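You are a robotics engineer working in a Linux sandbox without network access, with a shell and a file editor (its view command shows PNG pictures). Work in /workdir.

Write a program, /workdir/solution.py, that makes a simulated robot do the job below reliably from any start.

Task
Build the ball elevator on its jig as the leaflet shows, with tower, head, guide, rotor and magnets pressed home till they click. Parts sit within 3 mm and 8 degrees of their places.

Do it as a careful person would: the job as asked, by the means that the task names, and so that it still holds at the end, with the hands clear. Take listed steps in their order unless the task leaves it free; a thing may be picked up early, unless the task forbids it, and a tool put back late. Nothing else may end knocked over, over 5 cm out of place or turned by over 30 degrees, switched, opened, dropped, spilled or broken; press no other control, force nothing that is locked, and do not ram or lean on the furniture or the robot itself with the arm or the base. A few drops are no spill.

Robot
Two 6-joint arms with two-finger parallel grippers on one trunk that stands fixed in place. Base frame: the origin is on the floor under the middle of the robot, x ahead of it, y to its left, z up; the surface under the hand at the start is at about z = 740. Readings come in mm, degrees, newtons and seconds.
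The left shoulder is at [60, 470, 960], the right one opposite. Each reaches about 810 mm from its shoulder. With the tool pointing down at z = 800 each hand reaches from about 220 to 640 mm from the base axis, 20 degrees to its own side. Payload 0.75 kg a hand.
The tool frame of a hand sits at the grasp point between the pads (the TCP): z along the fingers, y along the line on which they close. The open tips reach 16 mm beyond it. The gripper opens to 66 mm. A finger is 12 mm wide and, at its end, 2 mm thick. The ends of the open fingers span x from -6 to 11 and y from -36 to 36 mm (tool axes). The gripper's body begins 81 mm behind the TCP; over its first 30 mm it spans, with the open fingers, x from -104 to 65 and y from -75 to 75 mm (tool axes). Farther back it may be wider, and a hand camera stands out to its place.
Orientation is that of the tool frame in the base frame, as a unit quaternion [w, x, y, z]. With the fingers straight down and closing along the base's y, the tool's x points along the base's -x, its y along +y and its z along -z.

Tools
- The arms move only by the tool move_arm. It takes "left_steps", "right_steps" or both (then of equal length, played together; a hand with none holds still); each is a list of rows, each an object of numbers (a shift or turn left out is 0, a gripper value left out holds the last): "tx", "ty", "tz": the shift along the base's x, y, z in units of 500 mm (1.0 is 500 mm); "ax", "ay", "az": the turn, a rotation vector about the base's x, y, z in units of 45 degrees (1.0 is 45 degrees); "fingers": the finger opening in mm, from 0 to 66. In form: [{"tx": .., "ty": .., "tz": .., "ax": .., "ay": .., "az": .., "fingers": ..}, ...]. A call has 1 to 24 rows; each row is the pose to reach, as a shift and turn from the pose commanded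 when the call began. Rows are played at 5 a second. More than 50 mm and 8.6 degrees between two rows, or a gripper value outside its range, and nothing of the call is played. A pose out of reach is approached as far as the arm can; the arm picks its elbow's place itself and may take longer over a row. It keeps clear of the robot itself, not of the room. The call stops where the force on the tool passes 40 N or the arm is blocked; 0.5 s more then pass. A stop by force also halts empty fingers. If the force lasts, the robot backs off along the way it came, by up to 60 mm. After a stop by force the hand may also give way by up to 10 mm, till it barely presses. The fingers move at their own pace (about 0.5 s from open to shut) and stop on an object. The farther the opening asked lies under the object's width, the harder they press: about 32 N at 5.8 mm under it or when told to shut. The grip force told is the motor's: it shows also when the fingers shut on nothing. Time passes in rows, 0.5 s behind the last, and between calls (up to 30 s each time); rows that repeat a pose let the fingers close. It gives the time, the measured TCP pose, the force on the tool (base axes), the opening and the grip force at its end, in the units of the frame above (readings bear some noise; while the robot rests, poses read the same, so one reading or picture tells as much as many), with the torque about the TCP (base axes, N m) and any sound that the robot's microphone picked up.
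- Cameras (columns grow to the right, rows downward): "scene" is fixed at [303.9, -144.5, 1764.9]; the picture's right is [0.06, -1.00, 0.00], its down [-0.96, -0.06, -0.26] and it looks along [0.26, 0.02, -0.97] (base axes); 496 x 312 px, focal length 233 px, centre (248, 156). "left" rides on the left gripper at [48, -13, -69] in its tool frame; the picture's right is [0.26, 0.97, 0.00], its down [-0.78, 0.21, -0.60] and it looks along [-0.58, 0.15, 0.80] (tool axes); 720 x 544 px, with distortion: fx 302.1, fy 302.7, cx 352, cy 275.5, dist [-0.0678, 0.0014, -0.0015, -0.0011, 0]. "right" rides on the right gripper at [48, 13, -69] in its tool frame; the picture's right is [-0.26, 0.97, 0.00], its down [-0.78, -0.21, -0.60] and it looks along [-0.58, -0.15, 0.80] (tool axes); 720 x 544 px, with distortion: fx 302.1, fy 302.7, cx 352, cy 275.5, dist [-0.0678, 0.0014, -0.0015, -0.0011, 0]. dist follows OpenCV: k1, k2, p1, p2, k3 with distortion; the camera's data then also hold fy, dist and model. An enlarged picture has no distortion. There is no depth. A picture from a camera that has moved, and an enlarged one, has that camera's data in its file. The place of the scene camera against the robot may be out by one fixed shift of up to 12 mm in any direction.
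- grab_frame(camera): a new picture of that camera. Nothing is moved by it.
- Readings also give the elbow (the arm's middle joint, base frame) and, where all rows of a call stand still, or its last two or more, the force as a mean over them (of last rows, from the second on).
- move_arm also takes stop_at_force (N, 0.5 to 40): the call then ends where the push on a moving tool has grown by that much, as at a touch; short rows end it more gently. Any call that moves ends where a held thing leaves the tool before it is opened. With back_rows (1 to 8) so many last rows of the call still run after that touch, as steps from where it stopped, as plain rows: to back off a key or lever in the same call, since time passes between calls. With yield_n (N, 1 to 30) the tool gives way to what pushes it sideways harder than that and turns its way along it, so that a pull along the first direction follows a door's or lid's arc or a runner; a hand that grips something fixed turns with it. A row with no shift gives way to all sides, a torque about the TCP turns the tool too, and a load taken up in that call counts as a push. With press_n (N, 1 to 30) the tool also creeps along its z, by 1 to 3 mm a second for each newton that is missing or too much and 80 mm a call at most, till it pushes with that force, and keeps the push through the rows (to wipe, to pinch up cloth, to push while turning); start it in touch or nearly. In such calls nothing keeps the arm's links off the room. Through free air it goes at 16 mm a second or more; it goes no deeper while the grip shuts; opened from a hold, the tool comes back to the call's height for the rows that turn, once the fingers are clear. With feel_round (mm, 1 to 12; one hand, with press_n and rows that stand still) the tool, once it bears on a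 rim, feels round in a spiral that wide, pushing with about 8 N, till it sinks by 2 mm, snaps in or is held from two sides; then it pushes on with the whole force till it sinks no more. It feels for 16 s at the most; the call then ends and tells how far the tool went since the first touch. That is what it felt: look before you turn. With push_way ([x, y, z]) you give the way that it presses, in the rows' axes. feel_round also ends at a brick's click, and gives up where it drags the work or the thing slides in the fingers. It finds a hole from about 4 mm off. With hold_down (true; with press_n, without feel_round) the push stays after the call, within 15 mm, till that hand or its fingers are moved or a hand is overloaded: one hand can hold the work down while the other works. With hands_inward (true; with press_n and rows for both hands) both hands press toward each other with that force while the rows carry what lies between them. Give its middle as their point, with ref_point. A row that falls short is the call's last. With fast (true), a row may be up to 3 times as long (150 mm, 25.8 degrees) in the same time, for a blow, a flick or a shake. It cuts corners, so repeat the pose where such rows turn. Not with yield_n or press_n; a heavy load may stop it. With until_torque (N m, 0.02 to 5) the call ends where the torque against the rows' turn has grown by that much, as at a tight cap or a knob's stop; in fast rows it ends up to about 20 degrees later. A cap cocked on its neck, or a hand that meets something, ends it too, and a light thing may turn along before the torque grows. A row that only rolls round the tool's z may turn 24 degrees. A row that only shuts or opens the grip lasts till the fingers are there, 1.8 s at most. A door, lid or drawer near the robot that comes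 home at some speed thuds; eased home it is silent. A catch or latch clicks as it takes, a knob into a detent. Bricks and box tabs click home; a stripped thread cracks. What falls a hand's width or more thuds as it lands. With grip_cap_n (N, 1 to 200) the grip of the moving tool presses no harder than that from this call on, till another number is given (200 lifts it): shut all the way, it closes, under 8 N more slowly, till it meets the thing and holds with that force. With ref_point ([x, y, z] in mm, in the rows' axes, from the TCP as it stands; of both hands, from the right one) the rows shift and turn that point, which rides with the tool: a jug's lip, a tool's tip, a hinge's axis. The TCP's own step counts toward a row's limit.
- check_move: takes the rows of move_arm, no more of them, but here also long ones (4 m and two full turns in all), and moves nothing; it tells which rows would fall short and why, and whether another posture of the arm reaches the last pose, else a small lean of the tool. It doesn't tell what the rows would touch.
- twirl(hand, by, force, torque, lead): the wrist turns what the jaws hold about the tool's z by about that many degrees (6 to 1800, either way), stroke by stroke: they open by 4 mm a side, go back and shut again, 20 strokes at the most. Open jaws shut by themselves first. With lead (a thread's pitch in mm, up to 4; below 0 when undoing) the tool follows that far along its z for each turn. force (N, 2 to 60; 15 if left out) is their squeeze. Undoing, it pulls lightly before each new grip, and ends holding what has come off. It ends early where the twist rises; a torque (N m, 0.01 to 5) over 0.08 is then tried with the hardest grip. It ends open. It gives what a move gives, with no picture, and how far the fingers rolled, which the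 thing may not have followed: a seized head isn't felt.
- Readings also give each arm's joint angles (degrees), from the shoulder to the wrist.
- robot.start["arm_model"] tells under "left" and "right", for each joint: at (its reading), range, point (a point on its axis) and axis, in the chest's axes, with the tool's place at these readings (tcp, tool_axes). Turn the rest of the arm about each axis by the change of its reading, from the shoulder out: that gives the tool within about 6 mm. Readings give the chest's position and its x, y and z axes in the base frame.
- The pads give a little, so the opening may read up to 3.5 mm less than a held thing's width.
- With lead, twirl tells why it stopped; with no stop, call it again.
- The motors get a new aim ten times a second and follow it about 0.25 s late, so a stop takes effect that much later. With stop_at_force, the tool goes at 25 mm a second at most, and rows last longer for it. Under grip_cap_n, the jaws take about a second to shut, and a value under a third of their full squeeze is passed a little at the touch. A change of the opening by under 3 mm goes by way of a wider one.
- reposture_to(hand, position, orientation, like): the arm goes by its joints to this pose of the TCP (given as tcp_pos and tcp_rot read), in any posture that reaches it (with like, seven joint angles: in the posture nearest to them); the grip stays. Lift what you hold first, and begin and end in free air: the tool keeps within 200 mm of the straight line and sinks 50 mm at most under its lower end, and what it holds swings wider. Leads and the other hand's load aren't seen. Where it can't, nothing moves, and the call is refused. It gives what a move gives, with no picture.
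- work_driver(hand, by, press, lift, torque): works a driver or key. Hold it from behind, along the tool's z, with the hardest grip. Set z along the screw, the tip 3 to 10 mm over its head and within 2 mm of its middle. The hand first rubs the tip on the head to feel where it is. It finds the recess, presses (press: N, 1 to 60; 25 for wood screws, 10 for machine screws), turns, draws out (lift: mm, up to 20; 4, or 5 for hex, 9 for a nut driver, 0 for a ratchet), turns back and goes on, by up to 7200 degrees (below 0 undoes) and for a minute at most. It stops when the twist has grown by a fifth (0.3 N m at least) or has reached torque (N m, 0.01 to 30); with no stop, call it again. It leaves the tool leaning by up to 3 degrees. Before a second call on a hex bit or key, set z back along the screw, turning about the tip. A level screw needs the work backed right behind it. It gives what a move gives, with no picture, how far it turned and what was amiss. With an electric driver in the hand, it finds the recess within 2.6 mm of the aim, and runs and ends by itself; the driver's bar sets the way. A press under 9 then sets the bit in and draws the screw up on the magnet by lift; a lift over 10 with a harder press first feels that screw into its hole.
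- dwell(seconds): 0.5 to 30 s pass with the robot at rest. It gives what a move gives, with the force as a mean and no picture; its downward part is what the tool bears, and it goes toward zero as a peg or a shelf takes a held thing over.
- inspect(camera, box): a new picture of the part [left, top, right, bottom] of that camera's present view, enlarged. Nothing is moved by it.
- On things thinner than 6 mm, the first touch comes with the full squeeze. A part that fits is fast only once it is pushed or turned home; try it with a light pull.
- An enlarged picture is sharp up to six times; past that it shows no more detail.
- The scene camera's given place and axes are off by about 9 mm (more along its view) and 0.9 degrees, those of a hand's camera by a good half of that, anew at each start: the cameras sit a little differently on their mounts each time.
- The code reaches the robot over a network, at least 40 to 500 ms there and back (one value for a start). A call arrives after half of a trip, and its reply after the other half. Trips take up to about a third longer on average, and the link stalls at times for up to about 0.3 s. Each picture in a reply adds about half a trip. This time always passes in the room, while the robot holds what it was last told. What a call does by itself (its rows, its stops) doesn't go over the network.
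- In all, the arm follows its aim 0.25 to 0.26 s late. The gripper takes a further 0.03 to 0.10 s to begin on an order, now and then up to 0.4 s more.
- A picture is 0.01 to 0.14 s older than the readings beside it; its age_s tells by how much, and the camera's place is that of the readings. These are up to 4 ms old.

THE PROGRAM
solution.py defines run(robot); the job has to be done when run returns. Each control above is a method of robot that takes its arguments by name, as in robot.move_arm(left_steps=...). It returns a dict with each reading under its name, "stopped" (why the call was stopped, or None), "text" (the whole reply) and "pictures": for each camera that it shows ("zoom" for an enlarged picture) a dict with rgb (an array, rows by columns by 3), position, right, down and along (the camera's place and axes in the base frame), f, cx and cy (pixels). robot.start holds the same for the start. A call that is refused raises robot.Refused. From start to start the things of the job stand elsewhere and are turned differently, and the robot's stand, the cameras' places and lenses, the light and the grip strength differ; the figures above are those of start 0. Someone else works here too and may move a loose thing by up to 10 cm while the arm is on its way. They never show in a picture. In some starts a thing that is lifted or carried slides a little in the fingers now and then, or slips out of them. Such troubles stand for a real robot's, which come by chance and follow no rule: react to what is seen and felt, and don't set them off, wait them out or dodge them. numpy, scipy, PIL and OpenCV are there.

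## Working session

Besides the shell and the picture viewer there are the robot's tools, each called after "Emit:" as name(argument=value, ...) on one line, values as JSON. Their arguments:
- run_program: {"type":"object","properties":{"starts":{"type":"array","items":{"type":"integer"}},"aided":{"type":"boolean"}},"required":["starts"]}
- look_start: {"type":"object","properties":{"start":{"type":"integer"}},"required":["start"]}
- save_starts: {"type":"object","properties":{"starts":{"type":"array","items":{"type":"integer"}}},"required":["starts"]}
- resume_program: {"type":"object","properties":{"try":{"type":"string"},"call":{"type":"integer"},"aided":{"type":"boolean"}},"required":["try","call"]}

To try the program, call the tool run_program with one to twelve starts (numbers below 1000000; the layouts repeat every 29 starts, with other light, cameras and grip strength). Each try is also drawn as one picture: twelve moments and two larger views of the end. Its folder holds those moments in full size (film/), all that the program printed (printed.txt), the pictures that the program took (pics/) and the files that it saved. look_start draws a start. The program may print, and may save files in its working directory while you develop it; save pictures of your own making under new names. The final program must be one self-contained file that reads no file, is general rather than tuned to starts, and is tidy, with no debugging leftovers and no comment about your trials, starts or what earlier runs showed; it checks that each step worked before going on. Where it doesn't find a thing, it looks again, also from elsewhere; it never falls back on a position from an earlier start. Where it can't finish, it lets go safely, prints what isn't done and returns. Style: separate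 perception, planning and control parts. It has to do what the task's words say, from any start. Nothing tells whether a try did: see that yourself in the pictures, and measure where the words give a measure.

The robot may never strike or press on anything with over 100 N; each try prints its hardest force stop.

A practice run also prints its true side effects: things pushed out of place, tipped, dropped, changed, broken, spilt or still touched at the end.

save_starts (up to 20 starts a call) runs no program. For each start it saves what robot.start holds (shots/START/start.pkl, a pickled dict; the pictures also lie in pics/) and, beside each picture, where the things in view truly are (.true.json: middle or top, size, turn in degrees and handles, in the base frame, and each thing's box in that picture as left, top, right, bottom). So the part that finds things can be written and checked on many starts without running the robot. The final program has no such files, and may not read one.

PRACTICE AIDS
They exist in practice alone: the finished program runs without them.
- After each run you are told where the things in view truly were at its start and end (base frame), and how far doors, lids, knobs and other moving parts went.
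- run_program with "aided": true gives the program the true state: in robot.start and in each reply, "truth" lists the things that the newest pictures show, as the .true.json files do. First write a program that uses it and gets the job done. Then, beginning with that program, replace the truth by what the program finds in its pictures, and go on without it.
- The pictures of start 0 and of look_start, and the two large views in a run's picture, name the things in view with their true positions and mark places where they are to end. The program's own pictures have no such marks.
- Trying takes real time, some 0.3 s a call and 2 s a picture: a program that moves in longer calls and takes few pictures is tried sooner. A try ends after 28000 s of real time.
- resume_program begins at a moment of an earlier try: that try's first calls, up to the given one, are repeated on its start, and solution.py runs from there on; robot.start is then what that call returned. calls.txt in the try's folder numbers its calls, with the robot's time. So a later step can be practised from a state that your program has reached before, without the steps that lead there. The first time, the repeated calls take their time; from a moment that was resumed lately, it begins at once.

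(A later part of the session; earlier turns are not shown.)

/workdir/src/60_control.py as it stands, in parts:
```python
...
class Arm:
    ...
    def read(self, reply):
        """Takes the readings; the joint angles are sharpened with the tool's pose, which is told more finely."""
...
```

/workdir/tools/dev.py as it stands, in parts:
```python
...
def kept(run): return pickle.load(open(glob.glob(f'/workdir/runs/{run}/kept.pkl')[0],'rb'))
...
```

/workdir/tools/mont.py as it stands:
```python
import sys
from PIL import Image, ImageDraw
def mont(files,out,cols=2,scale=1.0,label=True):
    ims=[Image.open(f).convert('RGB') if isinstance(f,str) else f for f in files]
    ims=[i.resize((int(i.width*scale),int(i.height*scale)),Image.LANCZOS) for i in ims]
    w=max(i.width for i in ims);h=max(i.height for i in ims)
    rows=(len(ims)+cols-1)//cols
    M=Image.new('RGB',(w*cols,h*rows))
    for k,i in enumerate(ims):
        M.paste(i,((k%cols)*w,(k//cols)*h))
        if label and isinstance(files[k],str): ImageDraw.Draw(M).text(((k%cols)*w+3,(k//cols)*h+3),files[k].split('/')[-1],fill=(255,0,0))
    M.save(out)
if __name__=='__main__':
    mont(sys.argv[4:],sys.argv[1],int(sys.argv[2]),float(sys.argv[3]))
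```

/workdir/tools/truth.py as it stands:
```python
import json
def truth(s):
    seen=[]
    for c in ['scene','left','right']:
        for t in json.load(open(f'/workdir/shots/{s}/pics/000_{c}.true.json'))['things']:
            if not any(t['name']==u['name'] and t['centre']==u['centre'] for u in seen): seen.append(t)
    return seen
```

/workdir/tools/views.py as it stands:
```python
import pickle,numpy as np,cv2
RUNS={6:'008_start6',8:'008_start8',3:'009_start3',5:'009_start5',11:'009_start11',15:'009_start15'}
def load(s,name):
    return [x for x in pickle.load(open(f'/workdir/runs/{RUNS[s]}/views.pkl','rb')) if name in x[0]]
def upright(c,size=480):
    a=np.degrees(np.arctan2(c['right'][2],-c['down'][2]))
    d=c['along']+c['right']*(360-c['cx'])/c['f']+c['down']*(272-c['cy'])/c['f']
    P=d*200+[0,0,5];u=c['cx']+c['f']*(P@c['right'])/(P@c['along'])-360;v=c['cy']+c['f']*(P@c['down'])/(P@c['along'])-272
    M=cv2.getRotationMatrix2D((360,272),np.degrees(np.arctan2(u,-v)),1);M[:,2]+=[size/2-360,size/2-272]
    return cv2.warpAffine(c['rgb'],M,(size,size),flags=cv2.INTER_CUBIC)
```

```bash
cd /workdir && cat src/50_space.py src/60_control.py
```

```text
# ======================================================================================================
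# Planning: free space, paths and places to look from
# ======================================================================================================

def blocks(*sizes, turns=(0,)):
    """Boxes (x0, x1, y0, y1, z0, z1), each repeated at these turns about z, as their poses and half sizes."""
    sizes = np.reshape(sizes, (-1, 3, 2))
    return [(turn(Z * angle) @ pose(size.mean(1)), np.ptp(size, axis=1) / 2) for size in sizes for angle in turns]


TRAY_BULK = blocks((-110, 110, -110, 110, -20, 4)) + blocks((107, 110, -110, 110, 0, 10), turns=(0, 90, 180, 270))
BULK = {
    "jig": blocks((-75, 75, -55, 55, 0, 9)) + blocks((45, 75, -55, 55, 0, 14), (-75, 75, 29.5, 55, 0, 14), turns=(0, 180)),
    "foot": blocks((-34, 45, -29, 29, 0, 14), (-45, -34, -20, 20, 0, 14)),
    "tower": blocks((-14.5, 14.5, -21, 21, 0, 62.3), (-10, 10, -14, 14, -9.3, 0)),
    "cover": blocks((0, 2.7, -13, 13, 0, 34), (0, 9.4, -13, 13, 23.4, 34)),
    "motor": blocks((0, 13.5, -8, 8, -8, 8), (13.5, 33.4, -10, 10, -8, 8), (-10.3, 0, -2, 2, -2, 2)),
    "head": blocks((-11.5, 11.5, -21, 21, -8, 20), (-14, 12.5, -17, 17, 20, 38), (-21.5, 15, -16, 24, 38, 56.8)),
    "guide": blocks((-20, 10, -7.5, 5.9, 0, 13.2), (-27, -16, -14, 0, 0, 13.2), (-31, -22, -28, -12, 0, 13.2),
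                    (-8, 8, -4, 4, -8, 0)),
    "rotor": blocks((0, 42, -5, 5, 0, 9.6), (40.5, 55.5, -7.5, 7.5, 0, 9.6), (0, 8, -5, 5, 0, 22.7), turns=(0, 120, 240)),
    "magnet": blocks((-5, 5, -5, 5, 0, 15)),
    "dark tray": TRAY_BULK + blocks((64, 77, 35.5, 73, 0, 19)),
    "white tray": TRAY_BULK + blocks((24, 86, 38, 90, 0, 13), *((x - 8, x + 8, y - 8, y + 8, 0, 9) for x, y in RINGS)),
    "leaflet": [(shift(-29, 0, 132) @ turn(Y * 27) @ shift(15), np.array([20, 214, 152]))],
    "table": blocks((-600, 400, -700, -615, 0, 900), (390, 500, -700, 900, 0, 900), (-200, 400, 740, 1200, 0, 150)),
}
PLATFORM = (pose((0, 0, 700)), np.array([178, 640, 136]))
FAR = 40.0


def finger_points():
    """Points all over one finger's end."""
    tip, root = FINGER_END[[0, 7]], FINGER_END[[8, 15]]
    points = []
    for share in (0, 0.06, 0.13, 0.22, 0.33, 0.46, 0.62, 0.8, 1):
        low, high = tip + share * (root - tip)
        xs, ys = (np.linspace(low[k], high[k], int((high[k] - low[k]) / (4.5 + 6 * share)) + 2) for k in (0, 1))
        points += [(x, y, low[2], 0) for x in xs for y in ys if x in xs[[0, -1]] or y in ys[[0, -1]]]
    return np.array(points)


FINGER_BALLS = np.vstack([finger_points(), [(x, 15, -45, 14) for x in (-12, 2, 15)], [(x, 12, -68, 14) for x in (-10, 8)]])
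BODY_BALLS = np.array([(-2, y, -91, 21) for y in (-59, -36, -12, 12, 36, 59)] + [(0, 0, z, 36) for z in (-130, -165, -200)]
                      + [(x, y, z, 22) for x, z in ((-93, -114), (-72, -122)) for y in (-8, 8)] + [(-48, 0, -122, 20)])


def hand_balls(limb, opening, load=None):
    """The gripper as balls (x, y, z, radius) in the tool frame, with a load given as its shape and pose in the hand."""
    finger = FINGER_BALLS + (0, opening / 2, 0, 0)
    camera = [np.r_[apply(limb.mount, (0, 0, -14)), 15], np.r_[apply(limb.mount, (0, 22, -6)), 13]]
    balls = [finger, finger * (1, -1, 1, 1), BODY_BALLS, camera]
    if load is not None:
        balls.append(np.pad(apply(load[1], load[0].skin), ((0, 0), (0, 1))))
    return np.vstack(balls)


def placed(balls, tools):
    """The balls for each of a stack of tool poses."""
    centres = balls[:, :3] @ np.swapaxes(tools[:, :3, :3], 1, 2) + tools[:, None, :3, 3]
    return np.concatenate([centres, np.broadcast_to(balls[:, 3:], centres.shape[:2] + (1,))], -1).astype(np.float32)


def link_balls(places):
    """Upper arm and forearm as balls, for a stack of joint places."""
    share = np.linspace(0, 1, 7)[:, None]
    centres = np.concatenate([places[:, k, None] * (1 - share) + places[:, k + 1, None] * share for k in (1, 2)], 1)
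    return np.concatenate([centres, np.broadcast_to(np.repeat([55, 38], 7)[:, None], centres.shape[:2] + (1,))], -1)


def box_distance(points, T, half):
    beyond = np.abs((points - T[:3, 3]) @ T[:3, :3]) - half
    return norm(np.maximum(beyond, 0), axis=-1) + np.minimum(beyond.max(-1), 0)


class Space:
    """What an arm has to keep clear of: the table, the robot's platform, these things, and the other arm's balls."""

    def __init__(self, things, balls=None):
        self.groups = []
        for boxes in [[PLATFORM]] + [[(thing.T @ T, half) for T, half in BULK[thing.kind]] for thing in things]:
            middles, spans = np.array([T[:3, 3] for T, _ in boxes]), np.array([np.abs(T[:3, :3]) @ h for T, h in boxes])
            self.groups.append(((middles - spans).min(0), (middles + spans).max(0), boxes))
        self.balls = None if balls is None else np.vstack([balls[balls[:, 3] > 0], balls[balls[:, 3] == 0][::2] + (0, 0, 0, 3)])

    def gaps(self, balls, enough=FAR):
        """The clearance of each ball; more than enough isn't told."""
        flat = balls.reshape(-1, 4)
        (x, y, z), reach = np.ascontiguousarray(flat[:, :3].T), flat[:, 3] + enough
        gaps = np.minimum(z - flat[:, 3] - TABLE, enough)
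        for low, high, boxes in self.groups:
            near = np.flatnonzero((z - reach < high[2]) & (x + reach > low[0]) & (x - reach < high[0])
                                  & (y + reach > low[1]) & (y - reach < high[1]))
            if len(near):
                distance = np.min([box_distance(flat[near, :3], T, half) for T, half in boxes], 0)
                gaps[near] = np.minimum(gaps[near], distance - flat[near, 3])
        if self.balls is not None:
            for radius in np.unique(self.balls[:, 3]):
                centres = self.balls[self.balls[:, 3] == radius, :3]
                near = np.flatnonzero((y + reach + radius > centres[:, 1].min()) & (y - reach - radius < centres[:, 1].max())
                                      & (z + reach + radius > centres[:, 2].min()))
                distance = cKDTree(centres).query(flat[near, :3])[0] - radius
                gaps[near] = np.minimum(gaps[near], distance - flat[near, 3])
        return gaps.reshape(balls.shape[:-1])

    def clearance(self, limb, postures, balls, enough=FAR):
        """The least clearance of the arm in each posture; its bulky parts are asked to keep a little more."""
        tools, places, _ = limb.links(np.atleast_2d(postures))
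        hand = placed(balls, tools)
        both = np.concatenate([hand, np.float32(link_balls(places)[:, 4:])], 1)
        extra = 0.3 * both[0, :, 3]
        both[..., 3] += extra
        housing = hand[:, balls[:, 0] < -60]
        forearm = unit(places[:, 2] - places[:, 3])[:, None]
        away = housing[..., :3] - places[:, None, 3]
        own = norm(away - forearm * np.maximum((away * forearm).sum(-1, keepdims=True), 0), axis=-1) - housing[..., 3]
        return np.where(own.min(1) < 42, -1.0, self.gaps(both, enough).min(1))


def arm_balls(limb, q, balls):
    """A whole arm as balls in the base frame."""
    tools, places, _ = limb.links(q[None])
    return np.vstack([placed(balls, tools)[0], link_balls(places)[0]])


def joined(stations, step):
    """Postures along straight joint moves through the stations, so close that the hand moves about step mm."""
    path = [stations[0][None]]
    for a, b in zip(stations, stations[1:]):
        count = int(np.abs(b - a) @ (9, 9, 7, 3, 3.5, 1.8) / 1.5 / step) + 1
        path.append(a + (b - a) * np.arange(1, count + 1)[:, None] / count)
    return np.vstack(path)


def straight(limb, start, end, step=2.0):
    """Postures that take the tool along a straight line from one pose to another."""
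    change = difference(start, end)
    shares = np.linspace(0, 1, int(max(norm(change[:3]), 2 * norm(change[3:])) / step) + 2)
    return limb.posture(np.array([nudged(start, change * share) for share in shares]))


def find_path(limb, start, goal, balls, space, margin=22.0):
    """Stations of a free way between two postures, or None. It tries the direct way, then ever higher ones."""
    ends = np.minimum(space.clearance(limb, [start, goal], balls, margin), margin) - 1.5
    tips = limb.tool(np.array([start, goal]))[:, :3, 3]

    def free(stations):
        path = joined(stations, 10)
        away = norm(limb.tool(path)[:, None, :3, 3] - tips, axis=-1)
        needed = np.minimum((ends + 0.2 * away).min(1), margin - 1)
        return (space.clearance(limb, path, balls, margin) >= needed).all()

    def raised(q, by):
        return np.clip(q + np.multiply(by, (0, -1, 0.3, 0, 0, 0)), JOINT_LOW - 6, JOINT_HIGH + 6)

    ways = [[]] + [[raised(start, a), raised(goal, b)] for a, b in
                   sorted(itertools.product((0, 6, 14, 25, 40), repeat=2), key=sum)[1:]]
    chance = np.random.default_rng(0)
    for _ in range(60):
        between = start + (goal - start) * chance.uniform(0, 1, 6)
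        between[[1, 2, 4]] = chance.uniform((-35, 80, 30), (10, 120, 85))
        ways.append([raised(start, chance.uniform(0, 25)), between, raised(goal, chance.uniform(0, 25))])
    return next(([start] + way + [goal] for way in ways if free([start] + way + [goal])), None)


def lookouts(limb, target, directions, distances, rolls=range(0, 360, 30)):
    """Postures in which the camera sees the target clear of the fingers, and the direction to the camera in each."""
    directions = np.reshape(directions, (-1, 1, 1, 3))
    sights = poses(target + directions * np.reshape(distances, (-1, 1, 1)), axes_from(-directions, (0.6, 0.8, 0.01)))
    aside = turn(X * -22) @ inverse(limb.mount)
    postures = limb.posture(sights @ poses(np.zeros(3), spin(2, np.array(rolls, float))) @ aside)
    good = limb.room(postures) > 3
    return postures[good], np.broadcast_to(directions, good.shape + (3,))[good]


def effort(a, b):
    """About how many seconds a move between postures takes."""
    return norm((a - b) * (1.5, 1.5, 1.2, 0.8, 1, 0.8), axis=-1) / 40


def first_clear(limb, postures, costs, balls, space, margin):
    """The index of the cheapest posture that keeps the margin, or None."""
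    order = np.argsort(costs)
    for batch in np.array_split(order, len(order) // 60 + 1):
        if len(batch):
            clear = space.clearance(limb, postures[batch], balls, margin + 1) >= margin
            if clear.any():
                return batch[clear.argmax()]
    return None


# ======================================================================================================
# Control: moving the soft arms, and taking pictures
# ======================================================================================================

class Setback(Exception):
    """A step didn't go as planned."""


SAG = np.array([0, 0.13, 0.14, 0.56, 0.25, 0])          # degrees that a joint sinks per N m of the arm's weight
STICK = np.array([0.14, 0.8, 0.28, 0.12, 0.1, 0.12])    # degrees that a joint trails its aim through friction
STIFFNESS = np.array([2.0, 4.3, 4.5, 1.3, 1.5, 0.3])    # N m per degree
WIDE_OPEN = 66.0


def camera_pose(picture):
    u, _, v = np.linalg.svd(np.stack([picture["right"], picture["down"], picture["along"]], 1))
    return pose(picture["position"], u @ v)


class Arm:
    """What one arm reads, what it was last told, and what it holds."""

    def __init__(self, hand, start):
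        self.hand = hand
        self.chain = Chain(hand, np.round(np.add(start["chest position"], start["arm_model"][hand]["point"][1])))
        self.read(start)
        self.aim = self.reading - 0.8 * SAG * self.chain.loads(self.reading)
        self.lens = {key: value for key, value in start["pictures"][hand].items() if key != "rgb"}
        self.picture_size = np.array(start["pictures"][hand]["rgb"].shape[1::-1])
        self.limb = Limb(hand, self.chain.shoulder, inverse(self.chain.tool(self.reading)) @ camera_pose(self.lens))
        self.held, self.in_hand = None, None

    def read(self, reply):
        """Takes the readings; the joint angles are sharpened with the tool's pose, which is told more finely."""
        angles = np.delete(reply[self.hand + "_joint angles"], 2)
        told = pose(reply[self.hand + "_tcp_pos"], Rotation.from_quat(np.roll(reply[self.hand + "_tcp_rot"], -1)).as_matrix())
        J = self.chain.rates(angles)
        self.reading = angles + np.linalg.solve(J.T @ J + 2 * np.eye(6), J.T @ difference(self.chain.tool(angles), told))
        self.opening = reply[self.hand + "_gripper_width"]
        self.force = np.array(reply.get(self.hand + "_mean force", reply[self.hand + "_contact_force"]))

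    @property
    def q(self):
        return self.limb.true(self.reading)

    @property
    def tool(self):
        return self.limb.tool(self.q)

    def balls(self):
        return hand_balls(self.limb, self.opening, None if self.held is None else (self.held.shape, self.in_hand))

    def resting_aim(self, postures):
        """The aims under which the joints stay in these postures without straining against their friction."""
        readings = self.limb.reading(postures)
        return readings - SAG * self.limb.loads(readings)

    def aims_along(self, path, speed):
        """Aims, one for each row, that take the arm along a dense path and leave it at rest there."""
        tools = self.limb.tool(path)
        turns = Rotation.from_matrix(tools[1:, :3, :3] @ np.swapaxes(tools[:-1, :3, :3], 1, 2)).magnitude() / RAD
        shifts, steps = norm(np.diff(tools[:, :3, 3], axis=0), axis=1), np.diff(path, axis=0)
        progress = np.r_[0, np.cumsum(np.max([shifts / speed * 5, turns / 6.5, np.abs(steps).max(1) / 11], 0) + 1e-9)]
        count = int(progress[-1]) + 2
        paces = np.cumsum(np.r_[0.5, np.ones(count - 2), 0.5])
        rows = np.array([np.interp(paces / paces[-1] * progress[-1], progress, joint) for joint in path.T]).T
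        lead, leads = np.zeros(6), []
        for step in np.diff(np.vstack([path[0], rows]), axis=0):
            lead = np.clip(lead + step / 0.06, -1, 1)
            leads.append(lead * STICK)
        aims = self.resting_aim(rows)
        return np.vstack([aims + leads, aims[-1] + leads[-1], aims[-1]])

    def push(self, force, point):
        """What to add to the aim so that the arm pushes with this force (base axes) at this point."""
        _, places, axes = self.limb.links(self.q)
        return np.cross(axes, point - places) @ force / 1000 / STIFFNESS


class Rig:
    """Both arms and their cameras."""

    def __init__(self, robot):
        self.robot, self.arms = robot, {hand: Arm(hand, robot.start) for hand in HANDS}
        self.clicks = 0

    def other(self, arm):
        return self.arms[other_hand(arm.hand)]

    def take(self, reply):
        for arm in self.arms.values():
            arm.read(reply)
        self.clicks += "click" in reply["text"]
        return reply

    def play(self, aims, fingers=None, **options):
        """Plays rows of joint aims ({arm: rows}); steps that are too long for a row are split."""
        count = max(len(rows) for rows in aims.values())
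        aims = {arm: np.vstack([arm.aim, rows] + [rows[-1]] * (count - len(rows))) for arm, rows in aims.items()}
        parts = np.ones(count, int)
        for arm, rows in aims.items():
            tools = arm.chain.tool(rows)
            sizes = np.array([gap(a, b) for a, b in zip(tools, tools[1:])])
            parts = np.maximum(parts, np.ceil((sizes / (47, 8.2)).max(1)).astype(int))
        times = np.concatenate([k + np.arange(1, n + 1) / n for k, n in enumerate(parts)])
        for chunk in np.array_split(times, (len(times) + 23) // 24):
            steps = {}
            for arm, rows in aims.items():
                rows = np.array([np.interp(chunk, np.arange(count + 1), joint) for joint in rows.T]).T
                steps[arm.hand + "_steps"] = self.steps(arm, rows, fingers)
                arm.aim = rows[-1]
            reply = self.take(self.robot.move_arm(**steps, **options))
            if reply["stopped"]:
                for arm in aims:
                    arm.aim = arm.reading - 0.8 * SAG * arm.limb.loads(arm.reading)
                raise Setback(reply["stopped"])

    @staticmethod
    def steps(arm, rows, fingers):
        origin, steps = arm.chain.tool(arm.aim), []
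        for T in arm.chain.tool(rows):
            numbers = np.r_[(T[:3, 3] - origin[:3, 3]) / 500, turn_of(T @ inverse(origin)) / 45].round(7).tolist()
            steps.append(dict(zip(("tx", "ty", "tz", "ax", "ay", "az"), numbers)))
            if fingers is not None:
                steps[-1]["fingers"] = float(fingers)
        return steps

    def follow(self, paths, speed=190.0, fingers=None, free=True):
        """Moves along dense paths ({arm: postures}). In free air, what is missed corrects the belief about the aim."""
        self.play({arm: arm.aims_along(path, speed) for arm, path in paths.items()}, fingers)
        if free:
            for arm, path in paths.items():
                arm.aim = arm.aim + 0.35 * np.clip(arm.q - path[-1], -3, 3)

    def settle(self, arm, tool, tolerance, point=PAD, tries=5):
        """Corrects the pose till this point of the tool is within the tolerance (mm) of where it should be."""
        goal = arm.limb.posture(tool)
        for _ in range(tries):
            if norm(apply(arm.tool, point) - apply(tool, point)) < tolerance and gap(arm.tool, tool)[1] < 0.3 + tolerance / 2:
                break
            self.follow({arm: joined([arm.q, goal], 5)})

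    def grip(self, arm, opening, **options):
        self.play({arm: [arm.aim] * 2}, float(np.clip(opening, 0, WIDE_OPEN)), **options)

    def look(self, arm, target=None, radius=None):
        """A picture from the arm's camera: all that it sees, or enlarged round a ball."""
        lens, size = arm.lens, arm.picture_size
        middle, half = size / 2, size / 2
        if radius is not None:
            local = apply(inverse(arm.limb.camera(arm.reading)), target)
            flat = local[:2] / max(local[2], 1.0)
            shrink = 1 + lens["dist"][0] * min(flat @ flat, 3)
            zoom = np.clip(size[1] / 2 / (lens["f"] * radius * norm(local) / max(local[2], 1.0) ** 2), 1, 6)
            half = size / 2 / zoom
            middle = np.clip((lens["cx"], lens["cy"]) + lens["f"] * shrink * flat, half, size - half)
        box_ = np.rint(np.r_[middle - half, middle + half]).astype(int).tolist()
        picture = self.robot.inspect(camera=arm.hand, box=box_)["pictures"]["zoom"]
        arm.reading = arm.chain.posture(camera_pose(picture) @ inverse(arm.limb.told_mount))
        camera, other = Body(arm.limb.camera(arm.reading)), self.other(arm)
        screens = [Body(inverse(arm.limb.mount), finger_shape(round(arm.opening)), camera),
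                   Body(other.tool, finger_shape(round(other.opening))), Body(other.tool, HAND_BODY)]
        return View(picture, camera, arm.limb, arm.reading, screens)
```

```bash
cd /workdir && cat src/70_bench.py; cat tools/debug.py tools/dev.py tools/ed.py tools/lg.sh tools/build.sh exp/c3.py
```

```text
# ======================================================================================================
# Getting about the bench and looking round it
# ======================================================================================================

PARKED = np.array([8, -18, 102, 0, 88, 0.0])


def cone(direction, spread, rings=2):
    """A direction, and others round it up to so many degrees off."""
    axes = axes_from(direction, (0.61, 0.79, 0.02))
    return np.vstack([direction] + [heading(np.arange(6 * k) * 60 / k, 90 - spread * k / rings) @ axes.T
                                    for k in range(1, rings + 1)])


class Bench:
    """The robot together with what it knows of the things before it."""

    def __init__(self, robot):
        self.rig = Rig(robot)
        self.arms = list(self.rig.arms.values())
        self.map = Map(arm.limb for arm in self.arms)
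        self.things, self.jig, self.margin = [], None, 70.0

    def space(self, arm, without=(), other=True):
        """What this arm has to keep clear of."""
        held = [each.held for each in self.arms]
        neighbour = self.rig.other(arm)
        balls = arm_balls(neighbour.limb, neighbour.q, neighbour.balls()) if other else None
        return Space([thing for thing in self.things if thing not in without and thing not in held], balls)

    def go(self, arm, goal, fingers=None):
        """Takes an arm to a posture by a free way; the other one is parked if it is in the way."""
        stations = find_path(arm.limb, arm.q, goal, arm.balls(), self.space(arm), self.margin)
        neighbour = self.rig.other(arm)
        crowded = Space([], arm_balls(neighbour.limb, neighbour.q, neighbour.balls())).clearance(arm.limb, goal, arm.balls()) \
            < Space([]).clearance(arm.limb, goal, arm.balls(), 8)
        if (stations is None or crowded) and effort(neighbour.q, PARKED) > 0.2:
            self.go(neighbour, PARKED)
            stations = find_path(arm.limb, arm.q, goal, arm.balls(), self.space(arm), self.margin)
        if stations is None:
            raise Setback("no free way for the %s arm" % arm.hand)
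        self.rig.follow({arm: joined(stations, 10)}, fingers=fingers)

    def view(self, arm, target, radius, direction, distance, spread=20, roll=None):
        """A picture round the target, taken from about this direction and distance."""
        postures, directions = lookouts(arm.limb, target, cone(unit(direction), spread), distance * np.array([0.85, 1, 1.15]))
        away = norm(apply_each(arm.limb.tool(postures), arm.limb.mount[:3, 3]) - target, axis=1)
        costs = effort(postures, arm.q) + angle_between(directions, direction) / 12 + 4 * np.abs(away / distance - 1)
        if roll is not None:
            costs += np.abs(postures[:, 5] - roll) / 15
        index = first_clear(arm.limb, postures, costs, arm.balls(), self.space(arm, other=False), self.margin)
        if index is None:
            raise Setback("no place to look from")
        self.go(arm, postures[index])
        return self.rig.look(arm, target, radius)

    def towards(self, arm, target, elevation, aside=0.0):
        """A direction from the target that leans towards the arm's shoulder."""
        back = arm.limb.shoulder - target
        return heading(np.arctan2(back[1], back[0]) / RAD + aside, elevation)

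    def calibrate(self):
        """Finds each camera's seat from its own fingers, then the joints' offsets from views of the jig."""
        for arm in self.arms:
            shots = []
            for opening, aside in ((16, -15), (WIDE_OPEN, 15)):
                self.rig.grip(arm, opening)
                shots.append((self.view(arm, MIDDLE, None, self.towards(arm, MIDDLE, 60, aside), 380), arm.opening))
            mount, covariance, support = fit_mount(arm.limb, shots)
            self.map.seat_camera(arm.limb, mount, covariance)
            log("mount", arm.hand, arm.limb.errors[12:], support)
            for view, _ in shots:
                self.sight_jig(view)
            for elevation, aside, distance, roll in ((65, 0, 300, 0), (80, 0, 250, 110), (45, 0, 260, -30),
                                                     (55, 75, 230, -110), (55, -75, 230, 60), (30, 10, 240, 0)):
                try:
                    direction = self.towards(arm, self.jig.centre, elevation, aside)
                    self.sight_jig(self.view(arm, self.jig.centre, 125, direction, distance, roll=roll))
                except Setback as setback:
                    log("skipped", setback)
                self.margin = 45.0
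            self.margin = 70.0
            self.go(arm, PARKED)
        self.map.solve()

    def sight_jig(self, view):
        view.camera.local = view.limb.camera(view.reading)
        view.screens[0].local = inverse(view.limb.mount)
        found = find_jig(view)
        if found is None:
            log("no jig")
            return
        T, traces = found
        if self.jig is None:
            self.jig = Thing("jig", pose(np.r_[T[:2, 3], TABLE], axes_from(Z, T[:3, 1])))
            self.things.append(self.jig)
            self.map.add(self.jig)
        if np.less(gap(self.jig.T, T), (80, 20)).all():
            self.map.note(view, self.jig, T, traces)
            self.map.solve(keep_open=True)

    def nearest_arm(self, point):
        """The arm that suits a look at this point: a free one, and then the nearer one."""
        return min(self.arms, key=lambda arm: norm(arm.limb.shoulder - point) + 1000 * (arm.held is not None))

    def missing(self):
        kinds = [thing.kind for thing in self.things]
        return [kind for kind in dict.fromkeys(PARTS) if kinds.count(kind) < PARTS.count(kind)]

    def sweep(self, aside=0.0):
        """Views that together cover the table."""
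        views = []
        for arm in self.arms:
            for x, y in ((590, 90), (340, 90), (340, 290), (590, 290), (580, 470), (340, 460)):
                target = np.array([x, y * SIDE[arm.hand] - 20, TABLE])
                try:
                    views.append(self.view(arm, target, 165, self.towards(arm, target, 72, aside), 300))
                except Setback as setback:
                    log("skipped", setback)
            self.go(arm, PARKED)
        return views

    def survey(self):
        """Finds the leaflet, the table, the trays and then the parts."""
        back = np.array([760, -40, TABLE + 90])
        self.things.append(find_leaflet([self.view(arm, back, None, self.towards(arm, back, 35, 20 * SIDE[arm.hand]), 520)
                                         for arm in reversed(self.arms)]))
        views = self.sweep()
        self.things += find_furniture(views)
        self.margin = 45.0
        self.follow_clues(views)
        self.margin = 22.0

    def follow_clues(self, views):
        """Takes a close look at each place where these views show something unknown, till all parts are found."""
        clues, puzzles = Clues(views, self.things), []
        while self.missing() and len(puzzles) < 6:
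            place, mark = clues.take()
            log("clue", place, mark)
            if mark < 0.22:
                break
            thing = self.identify(place)
            if thing is None:
                puzzles.append(place)
            else:
                clues.explain(thing)
        for place, aside in itertools.product(puzzles[:3], (50, -50)):
            if self.missing():
                self.identify(place, aside, unusual=True)

    def identify(self, place, aside=0.0, unusual=False):
        """The missing part that lies at this place, if any; it joins the known things."""
        arm = self.nearest_arm(place)
        try:
            wide = self.view(arm, place, 115, self.towards(arm, place, 68, aside), 240)
        except Setback:
            return None
        close, found = self.rig.look(arm, place, 48), []
        keep("wide", wide, place=place), keep("close", close, place=place)
        green = green_middle(wide, place)
        for kind in self.missing():
            shape = SHAPES[kind]
            spot, reach = (green, 0.4 * shape.radius + 5) if shape.colour == "green" else (place, 0.9 * shape.radius + 5)
            if spot is not None:
                view = wide if shape.radius > 35 else close
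                score, thing = guesses(view, kind, spot, self.things, reach, unusual)[0]
                taken = any(other.distance(apply(thing.T, (shape.skin + shape.centre) / 2)).min() < 0
                            for other in self.things if other.kind in PARTS)
                log("   try", kind, score, looks_like(view, thing), taken)
                if score > 0.45 and not taken and (shape.colour == "green" or looks_like(view, thing)):
                    found.append((score - 0.3 * (kind == "magnet"), thing))
        for _, thing in sorted(found, key=first, reverse=True)[:2]:
            self.things.append(thing)
            if self.pinpoint(thing):
                return thing
            self.things.remove(thing)
        return None

    def pinpoint(self, thing):
        """Looks at a loose part from three sides and settles its pose; tells whether it is there."""
        arm, views = self.nearest_arm(thing.centre), []
        for elevation, aside in ((72, 0), (50, 65), (50, -65)):
            direction = self.towards(arm, thing.centre, elevation, aside)
            views.append(self.view(arm, thing.centre, thing.shape.radius + 12, direction, 170 + thing.shape.radius, 30))
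        score, T = best_pose(views, thing, self.things)
        resting, flat = at_rest(thing.kind, T, self.things)
        log("pinpoint", thing.kind, score, flat, resting[:3, 3], "rise", resting[2, 3] - T[2, 3])
        for view in views:
            keep("pin", view, Thing(thing.kind, T))
        if score < SURE[thing.kind]:
            return False
        self.map.drop(thing)
        thing.local = resting
        self.map.add(thing, flat)
        for view in views:
            seen = Thing(thing.kind, T)
            traces, _ = fit([(view, seen)], [seen], [Tie(seen, (1, 1))], (1.2, 0.7), self.near(thing), 150)
            self.map.note(view, thing, seen.T, traces)
        self.map.solve()
        return True

    def near(self, thing):
        return [other for other in self.things
                if other is not thing and other.kind in PARTS and norm(other.centre - thing.centre) < 150]


import pickle as _pickle, time as _time, traceback as _tb
np.set_printoptions(precision=2, suppress=True, linewidth=220)
_LOG, _KEPT, _T0 = [], [], _time.process_time()
_STATE = {'t': 0, 'calls': 0}
def log(*a):
    _LOG.append("%4d %5.0f %4.0f " % (_STATE['calls'], _STATE['t'], _time.process_time() - _T0) + " ".join("%.2f" % x if isinstance(x, (float, np.floating)) else str(x) for x in a))
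def keep(tag, view, *bodies, **extra):
    sc = [(b.T, 'hand' if b.shape is HAND_BODY else float(b.shape.pieces[0][0, 1] + 0.4) * 2) for b in view.screens]
    _KEPT.append(dict(tag=tag, call=_STATE['calls'], jpg=cv2.imencode('.jpg', view.rgb, [1, 97, cv2.IMWRITE_JPEG_SAMPLING_FACTOR, cv2.IMWRITE_JPEG_SAMPLING_FACTOR_444])[1], f=view.f, middle=view.middle, camera=view.camera.T, hand=view.limb and view.limb.hand,
                      reading=view.reading, screens=sc, bodies=[(b.kind, b.T) for b in bodies], **extra))
def dump(**extra):
    open('log.txt', 'w').write("\n".join(_LOG) + "\n")
    _pickle.dump(dict(kept=_KEPT, **extra), open('kept.pkl', 'wb'))
class Spy:
    def __init__(self, robot):
        self._r, self.start, self.Refused, self.truth = robot, robot.start, robot.Refused, []; self.seen = {}
    def __getattr__(self, name):
        def call(**k):
            _STATE['calls'] += 1
            r = getattr(self._r, name)(**k)
            _STATE['t'] = r.get('t', _STATE['t'])
            if r.get('truth'): self.truth = r['truth']; self.seen.update({(t['name'], tuple(t['centre'])): t for t in self.truth})
            if name == 'move_arm':
                lines = [l for l in r['text'].split('\n') if not l.startswith(('left_', 'right_', 't:', 'chest', 'truth'))]
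                if r['stopped'] or 'ound' in r['text']: log('   >>', ' | '.join(lines)[:330])
            return r
        return call
def save(obj, name):
    names = {id(v): ('g', k) for k, v in globals().items() if isinstance(v, (type, Shape)) and not k.startswith('_') and getattr(v, '__module__', '') == Spy.__module__}
    names.update({id(v): ('s', k) for k, v in SHAPES.items()})
    class P(_pickle.Pickler):
        def persistent_id(self, o): return ('r', 0) if isinstance(o, Spy) else names.get(id(o))
    with open('state_%s.pkl' % name, 'wb') as f: P(f).dump((obj, dict(_STATE)))
    log('SAVED', name)
def restore(path, robot):
    class U(_pickle.Unpickler):
        def persistent_load(self, p): return robot if p[0] == 'r' else SHAPES[p[1]] if p[0] == 's' else globals()[p[1]]
    obj, st = U(open('/workdir/runs/' + path, 'rb')).load(); _STATE.update(st)
    return obj
import sys,glob,pickle,time,os
sys.path.insert(0,'/workdir/tools')
for f in sorted(glob.glob('/workdir/src/*.py')): exec(compile(open(f).read(),f,'exec'))
from mont import mont,Image
from views import load,upright
from truth import truth
np.set_printoptions(precision=2,suppress=True,linewidth=200)
def campose(c):
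    u,_,v=np.linalg.svd(np.stack([c['right'],c['down'],c['along']],1));return pose(c['position'],u@v)
def draw(view,bodies,others=(),zoom=1,crop=True,size=None):
    img=cv2.resize(view.rgb,None,fx=zoom,fy=zoom,interpolation=cv2.INTER_CUBIC);allp=[]
    for b in bodies:
        t=Trace(view,b,others,2000)
        if len(t)<8: continue
        t.search(4);_,bel=t.misses(max(2,.45*t.scale));allp.append(t.pixels)
        for p,w in zip(t.pixels,bel): cv2.circle(img,tuple(np.rint(((p+.5)*zoom-.5)*16).astype(int)),18,(255,0,255) if w>.2 else (255,0,0),-1,cv2.LINE_AA,4)
    if crop and allp:
        p=np.vstack(allp);c=(p.min(0)+p.max(0))/2*zoom;r=((p.max(0)-p.min(0)).max()/2+25)*zoom
        im=Image.fromarray(img).crop((int(c[0]-r),int(c[1]-r),int(c[0]+r),int(c[1]+r)))
        return im.resize((size,size),Image.LANCZOS) if size else im
    im=Image.fromarray(img)
    return im.resize((size,int(size*im.height/im.width)),Image.LANCZOS) if size else im

def toolpose(r,h): q=list(r[h+'_tcp_rot']);return pose(r[h+'_tcp_pos'],Rotation.from_quat(q[1:]+q[:1]).as_matrix())
def undist(c):
    K=np.array([[c['f'],0,c['cx']-.5],[0,c['fy'],c['cy']-.5],[0,0,1]]);K2=K.copy();K2[1,1]=c['f']
    return {**c,'rgb':cv2.undistort(c['rgb'],K,np.array(c['dist']),None,K2)}
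def plot(series,w=800,h=150,lim=None,label=''):
    im=np.full((h,w,3),255,np.uint8);lo,hi=lim or (min(np.min(s) for s in series),max(np.max(s) for s in series))
    for g in np.arange(np.ceil(lo),hi,1): im[int((hi-g)/(hi-lo)*(h-1))]=200 if g else 120
    for s,c in zip(series,[(255,0,0),(0,0,255),(0,150,0),(0,0,0),(200,120,0),(200,0,200)]):
        cv2.polylines(im,[np.int32(np.c_[np.linspace(0,w-1,len(s)),(hi-np.asarray(s))/(hi-lo)*(h-1)])],False,c,1,cv2.LINE_AA)
    cv2.putText(im,label,(3,12),0,.45,(0,0,0));im[-1]=0;im[:,-1]=0;return Image.fromarray(im)
def log(*a): print(*["%.2f"%x if isinstance(x,(float,np.floating)) else x for x in a])
def keep(*a,**k): pass
def kept(run): return pickle.load(open(glob.glob(f'/workdir/runs/{run}/kept.pkl')[0],'rb'))
def kview(k):
    cam=Body(k['camera']);sc=[Body(T,HAND_BODY if w=='hand' else finger_shape(round(w))) for T,w in k['screens']]
    v=View(dict(rgb=cv2.imdecode(k['jpg'],1),f=k['f'],cx=k['middle'][0]+.5,cy=k['middle'][1]+.5),cam,None,k['reading'],sc);v.hand=k['hand'];return v
def kbodies(k): return [Thing(n,T) for n,T in k['bodies']]
NAMES={'elevator jig':'jig','elevator foot':'foot','motor cover':'cover','gear motor':'motor','elevator tower':'tower','chute head':'head','curved ball guide':'guide','three-armed rotor':'rotor','rod magnet':'magnet','elevator parts tray':'dark tray','rotor parts tray':'white tray','ball elevator leaflet':'leaflet'}
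def mytruth(D):
    tj=[t for t in D['truth'] if 'jig' in t['name']][0];J=D['jig'];W=pose([*J[:2,3],740],axes_from(Z,J[:3,1]))@inverse(pose([*tj['centre'][:2],740])@turn(Z*tj['yaw']))
    return [(NAMES[t['name']],apply(W,t['centre']),t['yaw']+turn_of(W)[2],t['tilt']) for t in D['truth'] if t['name'] in NAMES]
import glob
def ed(prefix,*pairs):
    p=glob.glob(f'/workdir/src/{prefix}_*.py')[0] if prefix[0].isdigit() else '/workdir/'+prefix
    s=open(p).read()
    for a,b in zip(pairs[::2],pairs[1::2]):
        if isinstance(a,tuple):
            i=s.index(a[0]);j=s.index(a[1],i+1) if a[1] else len(s);s=s[:i]+b+s[j:]
        else:
            assert s.count(a)==1,(p,s.count(a),a[:80]);s=s.replace(a,b)
    open(p,'w').write(s)
#!/bin/bash
# compact log view: lg.sh RUN [from-call] [to-call]
awk -v a=${2:-0} -v b=${3:-99999} '($1+0>=a && $1+0<=b) || $1!~/^[0-9]+$/' /workdir/runs/$1/log.txt | awk '/   try /{printf " %s=%s%s",$5,$6,($7=="True"?"+":"");next}{printf "\n%s",$0}' | tr -s ' ' | cut -c1-${W:-220}; echo
#!/bin/bash
# usage: build.sh [extra files appended]
cd /workdir; cat src/*.py "$@" > solution.py; python3 -m py_compile solution.py && wc -l solution.py; rm -rf __pycache__
def run(robot):
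    robot = Spy(robot); b = Bench(robot); rec = []
    try:
        b.calibrate(); b.survey(); log('missing', b.missing()); save(b, 'survey')
        arm = b.rig.arms['right']; rng = np.random.default_rng(0)
        T = pose(b.jig.centre + Z * 90, axes_from(-Z, Y)); b.go(arm, arm.limb.posture(T))
        for i in range(30):
            G = pose(rng.normal(0, 2, 3) + Z * 25 * (i % 6 == 5)) @ T; goal = arm.limb.posture(G); out = []
            for k in range(4):
                q0 = arm.q; b.rig.follow({arm: joined([arm.q, goal], 5)}); out.append(apply(arm.tool, PAD) - apply(G, PAD)); rec.append((q0, goal, arm.q, arm.aim))
            log('step', *out)
    except Exception: log(_tb.format_exc())
    finally: dump(truth=list(robot.seen.values()), jig=b.jig and b.jig.T, things=[(t.kind, t.T) for t in b.things], rec=rec)
```

```bash
cd /workdir && ls runs/004_start0/pics/ | head -40; ls runs | tr '\n' ' '; cat runs/018_start5/calls.txt | tail -3 | cut -c1-600
```

```text
000_left.json
000_left.png
000_right.json
000_right.png
000_scene.json
000_scene.png
003_right.json
003_right.png
004_zoom.json
004_zoom.png
005_zoom.json
005_zoom.png
006_zoom.json
006_zoom.png
009_right.json
009_right.png
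010_zoom.json
010_zoom.png
011_zoom.json
011_zoom.png
012_zoom.json
012_zoom.png
014_right.json
014_right.png
015_zoom.json
015_zoom.png
016_zoom.json
016_zoom.png
017_zoom.json
017_zoom.png
019_right.json
019_right.png
020_zoom.json
020_zoom.png
021_zoom.json
021_zoom.png
022_zoom.json
022_zoom.png
002_start0 003_start0 004_start0 005_start0 007_start0 008_start3 008_start5 008_start6 008_start8 009_start11 009_start15 009_start3 009_start5 010_start0 010_start1 010_start2 011_start0 012_start0 013_start0 014_start0 015_start0 016_start1 016_start2 016_start3 016_start4 016_start5 016_start6 016_start7 016_start8 016_start9 017_start11 017_start6 018_start2 018_start5 286 505.1 s move_arm
287 506.5 s move_arm
288 507.9 s move_arm
```

View /workdir/runs/018_start5/film.png

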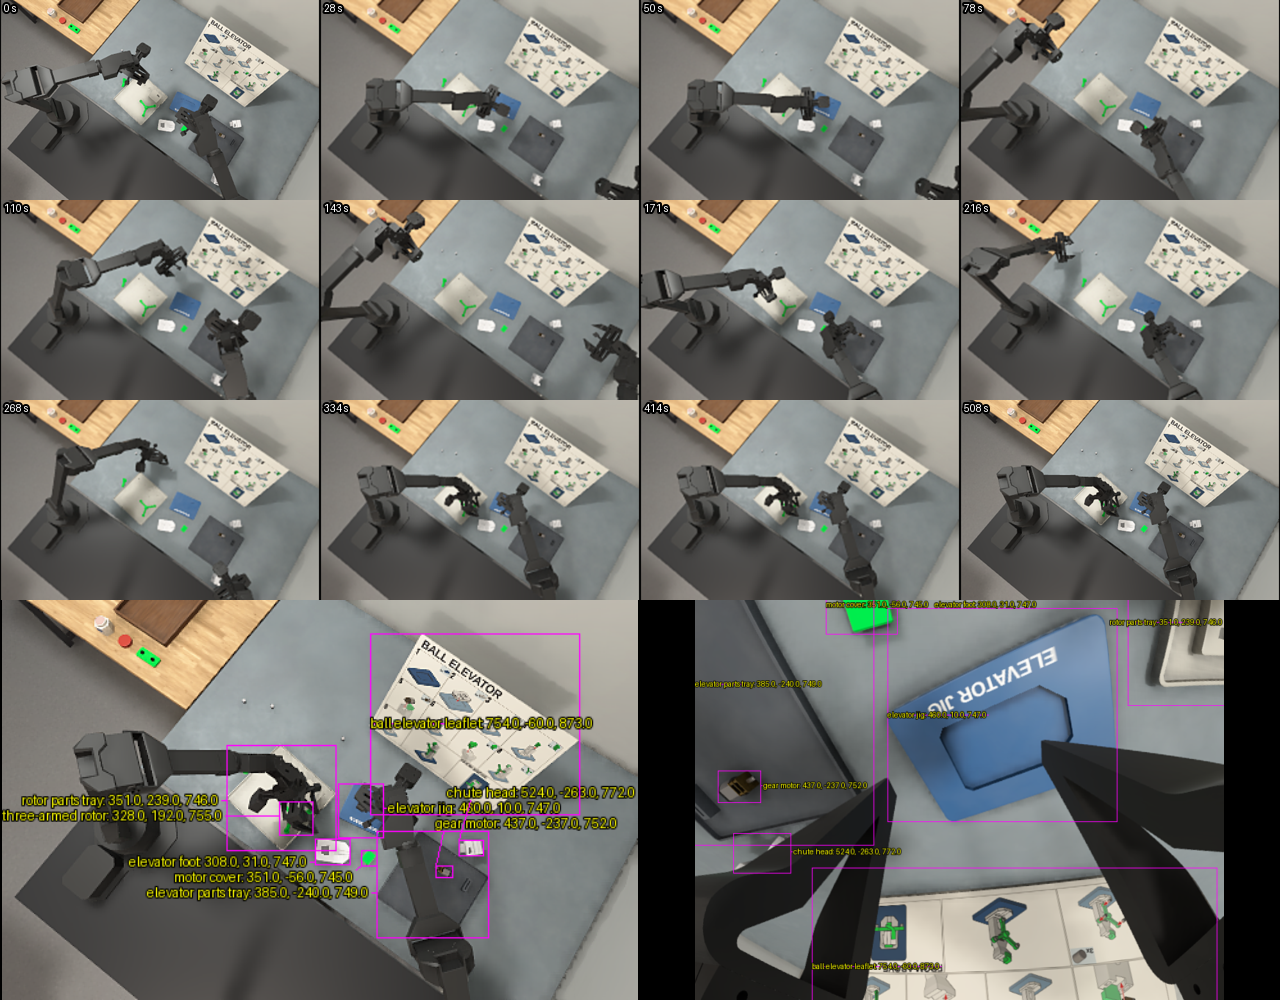

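```bash
cd /workdir && export OMP_NUM_THREADS=1 OPENBLAS_NUM_THREADS=1 && cat > tmp/t.py <<'E'
exec(open('/workdir/tools/dev.py').read())
for run in ('018_start2','018_start5'):
    rec=kept(run)['rec']
    print(run)
    for i in range(0,48):
        q0,g,q,aim=rec[i]
        if i%4==0: print()
        if i%4<3: print(i%4,'want',g-q0,'got',q-q0,'err',q-g)
    break
E
python3 tmp/t.py
```

```text
018_start2

0 want [-0.09  0.49 -0.36 -0.08  0.03 -0.16] got [-0.03  0.32 -0.26 -0.22 -0.09  0.01] err [ 0.05 -0.17  0.1  -0.14 -0.12  0.17]
1 want [-0.05  0.17 -0.1   0.14  0.12 -0.17] got [-0.03  0.01 -0.02  0.1   0.   -0.09] err [ 0.03 -0.16  0.08 -0.04 -0.11  0.08]
2 want [-0.03  0.16 -0.08  0.04  0.11 -0.08] got [-0.06  0.01 -0.21  0.12  0.19 -0.14] err [-0.03 -0.16 -0.13  0.07  0.07 -0.05]

0 want [-0.02 -0.24  0.43  0.   -0.27 -0.05] got [-0.03 -0.04  0.29  0.05 -0.39 -0.01] err [-0.01  0.19 -0.14  0.05 -0.13  0.04]
1 want [ 0.01 -0.19  0.14 -0.05  0.13 -0.04] got [-0.03 -0.01  0.22  0.   -0.11 -0.07] err [-0.04  0.19  0.08  0.06 -0.24 -0.04]
2 want [ 0.04 -0.19 -0.08 -0.06  0.24  0.04] got [ 0.04 -0.04 -0.25 -0.18  0.47 -0.01] err [-0.    0.15 -0.17 -0.13  0.23 -0.05]

0 want [ 0.04  0.86 -1.32 -0.08  0.5   0.01] got [ 0.02  0.82 -1.4  -0.21  0.8  -0.02] err [-0.02 -0.05 -0.09 -0.13  0.3  -0.02]
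1 want [ 0.02  0.05  0.09  0.13 -0.3   0.02] got [-0.02 -0.01  0.24  0.19 -0.29  0.02] err [-0.03 -0.06  0.15  0.06  0.   -0.01]
2 want [ 0.03  0.06 -0.15 -0.06 -0.    0.01] got [ 0.01 -0.01 -0.01  0.    0.04  0.  ] err [-0.03 -0.06  0.14  0.06  0.04 -0.01]

0 want [ 0.18 -1.36  2.27 -0.04 -0.71  0.19] got [ 0.29 -0.6   2.12 -0.17 -0.88  0.43] err [ 0.11  0.77 -0.15 -0.13 -0.17  0.25]
1 want [-0.11 -0.77  0.15  0.13  0.17 -0.25] got [-0.06 -0.51  0.16  0.19  0.12 -0.21] err [ 0.05  0.26  0.01  0.06 -0.05  0.03]
2 want [-0.05 -0.26 -0.01 -0.06  0.05 -0.03] got [-0.05 -0.12 -0.03 -0.01  0.18 -0.08] err [ 0.    0.13 -0.02  0.05  0.13 -0.05]

0 want [ 0.23 -0.13  0.53 -0.04 -0.44  0.38] got [ 0.25 -0.09  0.57  0.   -0.49  0.29] err [ 0.02  0.04  0.04  0.05 -0.05 -0.09]
1 want [-0.02 -0.04 -0.04 -0.05  0.05  0.09] got [-0.03 -0.   -0.01 -0.19  0.11  0.01] err [-0.02  0.04  0.03 -0.15  0.06 -0.08]
2 want [ 0.02 -0.04 -0.03  0.15 -0.06  0.08] got [ 0.01 -0.05  0.11  0.23 -0.24  0.12] err [-0.01 -0.    0.14  0.08 -0.17  0.04]

0 want [-0.34 -1.34 -2.79 -0.1   3.97 -0.28] got [-0.35 -0.99 -2.93 -0.34  3.94 -0.4 ] err [-0.    0.35 -0.14 -0.24 -0.02 -0.12]
1 want [ 0.   -0.35  0.14  0.24  0.02  0.12] got [ 0.02 -0.01 -0.01  0.29  0.28  0.19] err [ 0.02  0.34 -0.15  0.05  0.26  0.07]
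2 want [-0.02 -0.34  0.15 -0.05 -0.26 -0.07] got [-0.01 -0.28  0.07 -0.18 -0.06 -0.06] err [ 0.01  0.06 -0.09 -0.13  0.2   0.01]

0 want [ 0.1   2.66  0.25  0.07 -2.78 -0.02] got [ 0.17  1.79  0.19  0.27 -2.61 -0.15] err [ 0.07 -0.87 -0.06  0.19  0.17 -0.13]
1 want [-0.07  0.87  0.06 -0.19 -0.17  0.13] got [-0.26  0.51 -0.01 -0.15 -0.2   0.07] err [-0.19 -0.36 -0.07  0.05 -0.03 -0.05]
2 want [ 0.19  0.36  0.07 -0.05  0.03  0.05] got [ 0.22  0.05  0.13 -0.1  -0.13  0.29] err [ 0.03 -0.32  0.06 -0.05 -0.16  0.23]

0 want [-0.44 -0.01  0.37 -0.08 -0.16 -0.62] got [-0.48 -0.01  0.4  -0.02 -0.38 -0.49] err [-0.03  0.    0.03  0.07 -0.21  0.13]
1 want [ 0.03 -0.   -0.03 -0.07  0.21 -0.13] got [-0.   -0.01  0.01 -0.01  0.01 -0.31] err [-0.04 -0.    0.04  0.06 -0.21 -0.18]
2 want [ 0.04  0.   -0.04 -0.06  0.21  0.18] got [ 0.05 -0.02 -0.03 -0.27  0.29  0.15] err [ 0.01 -0.02  0.01 -0.22  0.08 -0.04]

0 want [ 0.16  0.29 -0.05  0.22 -0.3   0.21] got [ 0.3   0.14 -0.08  0.09 -0.11  0.19] err [ 0.14 -0.15 -0.03 -0.13  0.19 -0.03]
1 want [-0.14  0.15  0.03  0.13 -0.19  0.03] got [-0.06  0.12  0.21  0.32 -0.43  0.1 ] err [ 0.08 -0.03  0.18  0.19 -0.23  0.07]
2 want [-0.08  0.03 -0.18 -0.19  0.23 -0.07] got [-0.05  0.05 -0.08 -0.33  0.01 -0.02] err [ 0.03  0.01  0.1  -0.14 -0.22  0.05]

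0 want [ 0.17 -0.9   1.4  -0.05 -0.67  0.23] got [ 0.13 -0.11  1.01 -0.07 -0.6   0.23] err [-0.03  0.79 -0.39 -0.02  0.07 -0.  ]
1 want [ 0.03 -0.79  0.39  0.02 -0.07  0.  ] got [-0.   -0.05  0.39  0.07 -0.22 -0.  ] err [-0.04  0.74 -0.    0.05 -0.15 -0.01]
2 want [ 0.04 -0.74  0.   -0.05  0.15  0.01] got [ 0.02 -0.54  0.03 -0.08  0.04 -0.03] err [-0.01  0.2   0.03 -0.03 -0.12 -0.03]

0 want [ 0.07  0.03 -0.05 -0.03 -0.21  0.09] got [-0.   -0.03 -0.02  0.02 -0.01 -0.  ] err [-0.08 -0.07  0.03  0.06  0.19 -0.1 ]
1 want [ 0.08  0.07 -0.03 -0.06 -0.19  0.1 ] got [ 0.    0.01  0.01  0.03 -0.1  -0.  ] err [-0.07 -0.06  0.04  0.08  0.1  -0.1 ]
2 want [ 0.07  0.06 -0.04 -0.08 -0.1   0.1 ] got [ 0.04 -0.05  0.04 -0.03 -0.24  0.12] err [-0.03 -0.11  0.07  0.05 -0.14  0.02]

0 want [-0.16 -0.88 -3.61 -0.08  4.7  -0.17] got [-0.11 -1.09 -2.9  -0.26  4.3  -0.26] err [ 0.05 -0.21  0.71 -0.17 -0.4  -0.09]
1 want [-0.05  0.21 -0.71  0.17  0.4   0.09] got [-0.    0.   -0.71 -0.03  0.54  0.23] err [ 0.05 -0.21  0.   -0.2   0.14  0.14]
2 want [-0.05  0.21 -0.    0.2  -0.14 -0.14] got [ 0.   -0.01 -0.01  0.07 -0.11 -0.  ] err [ 0.06 -0.22 -0.   -0.13  0.03  0.13]
```

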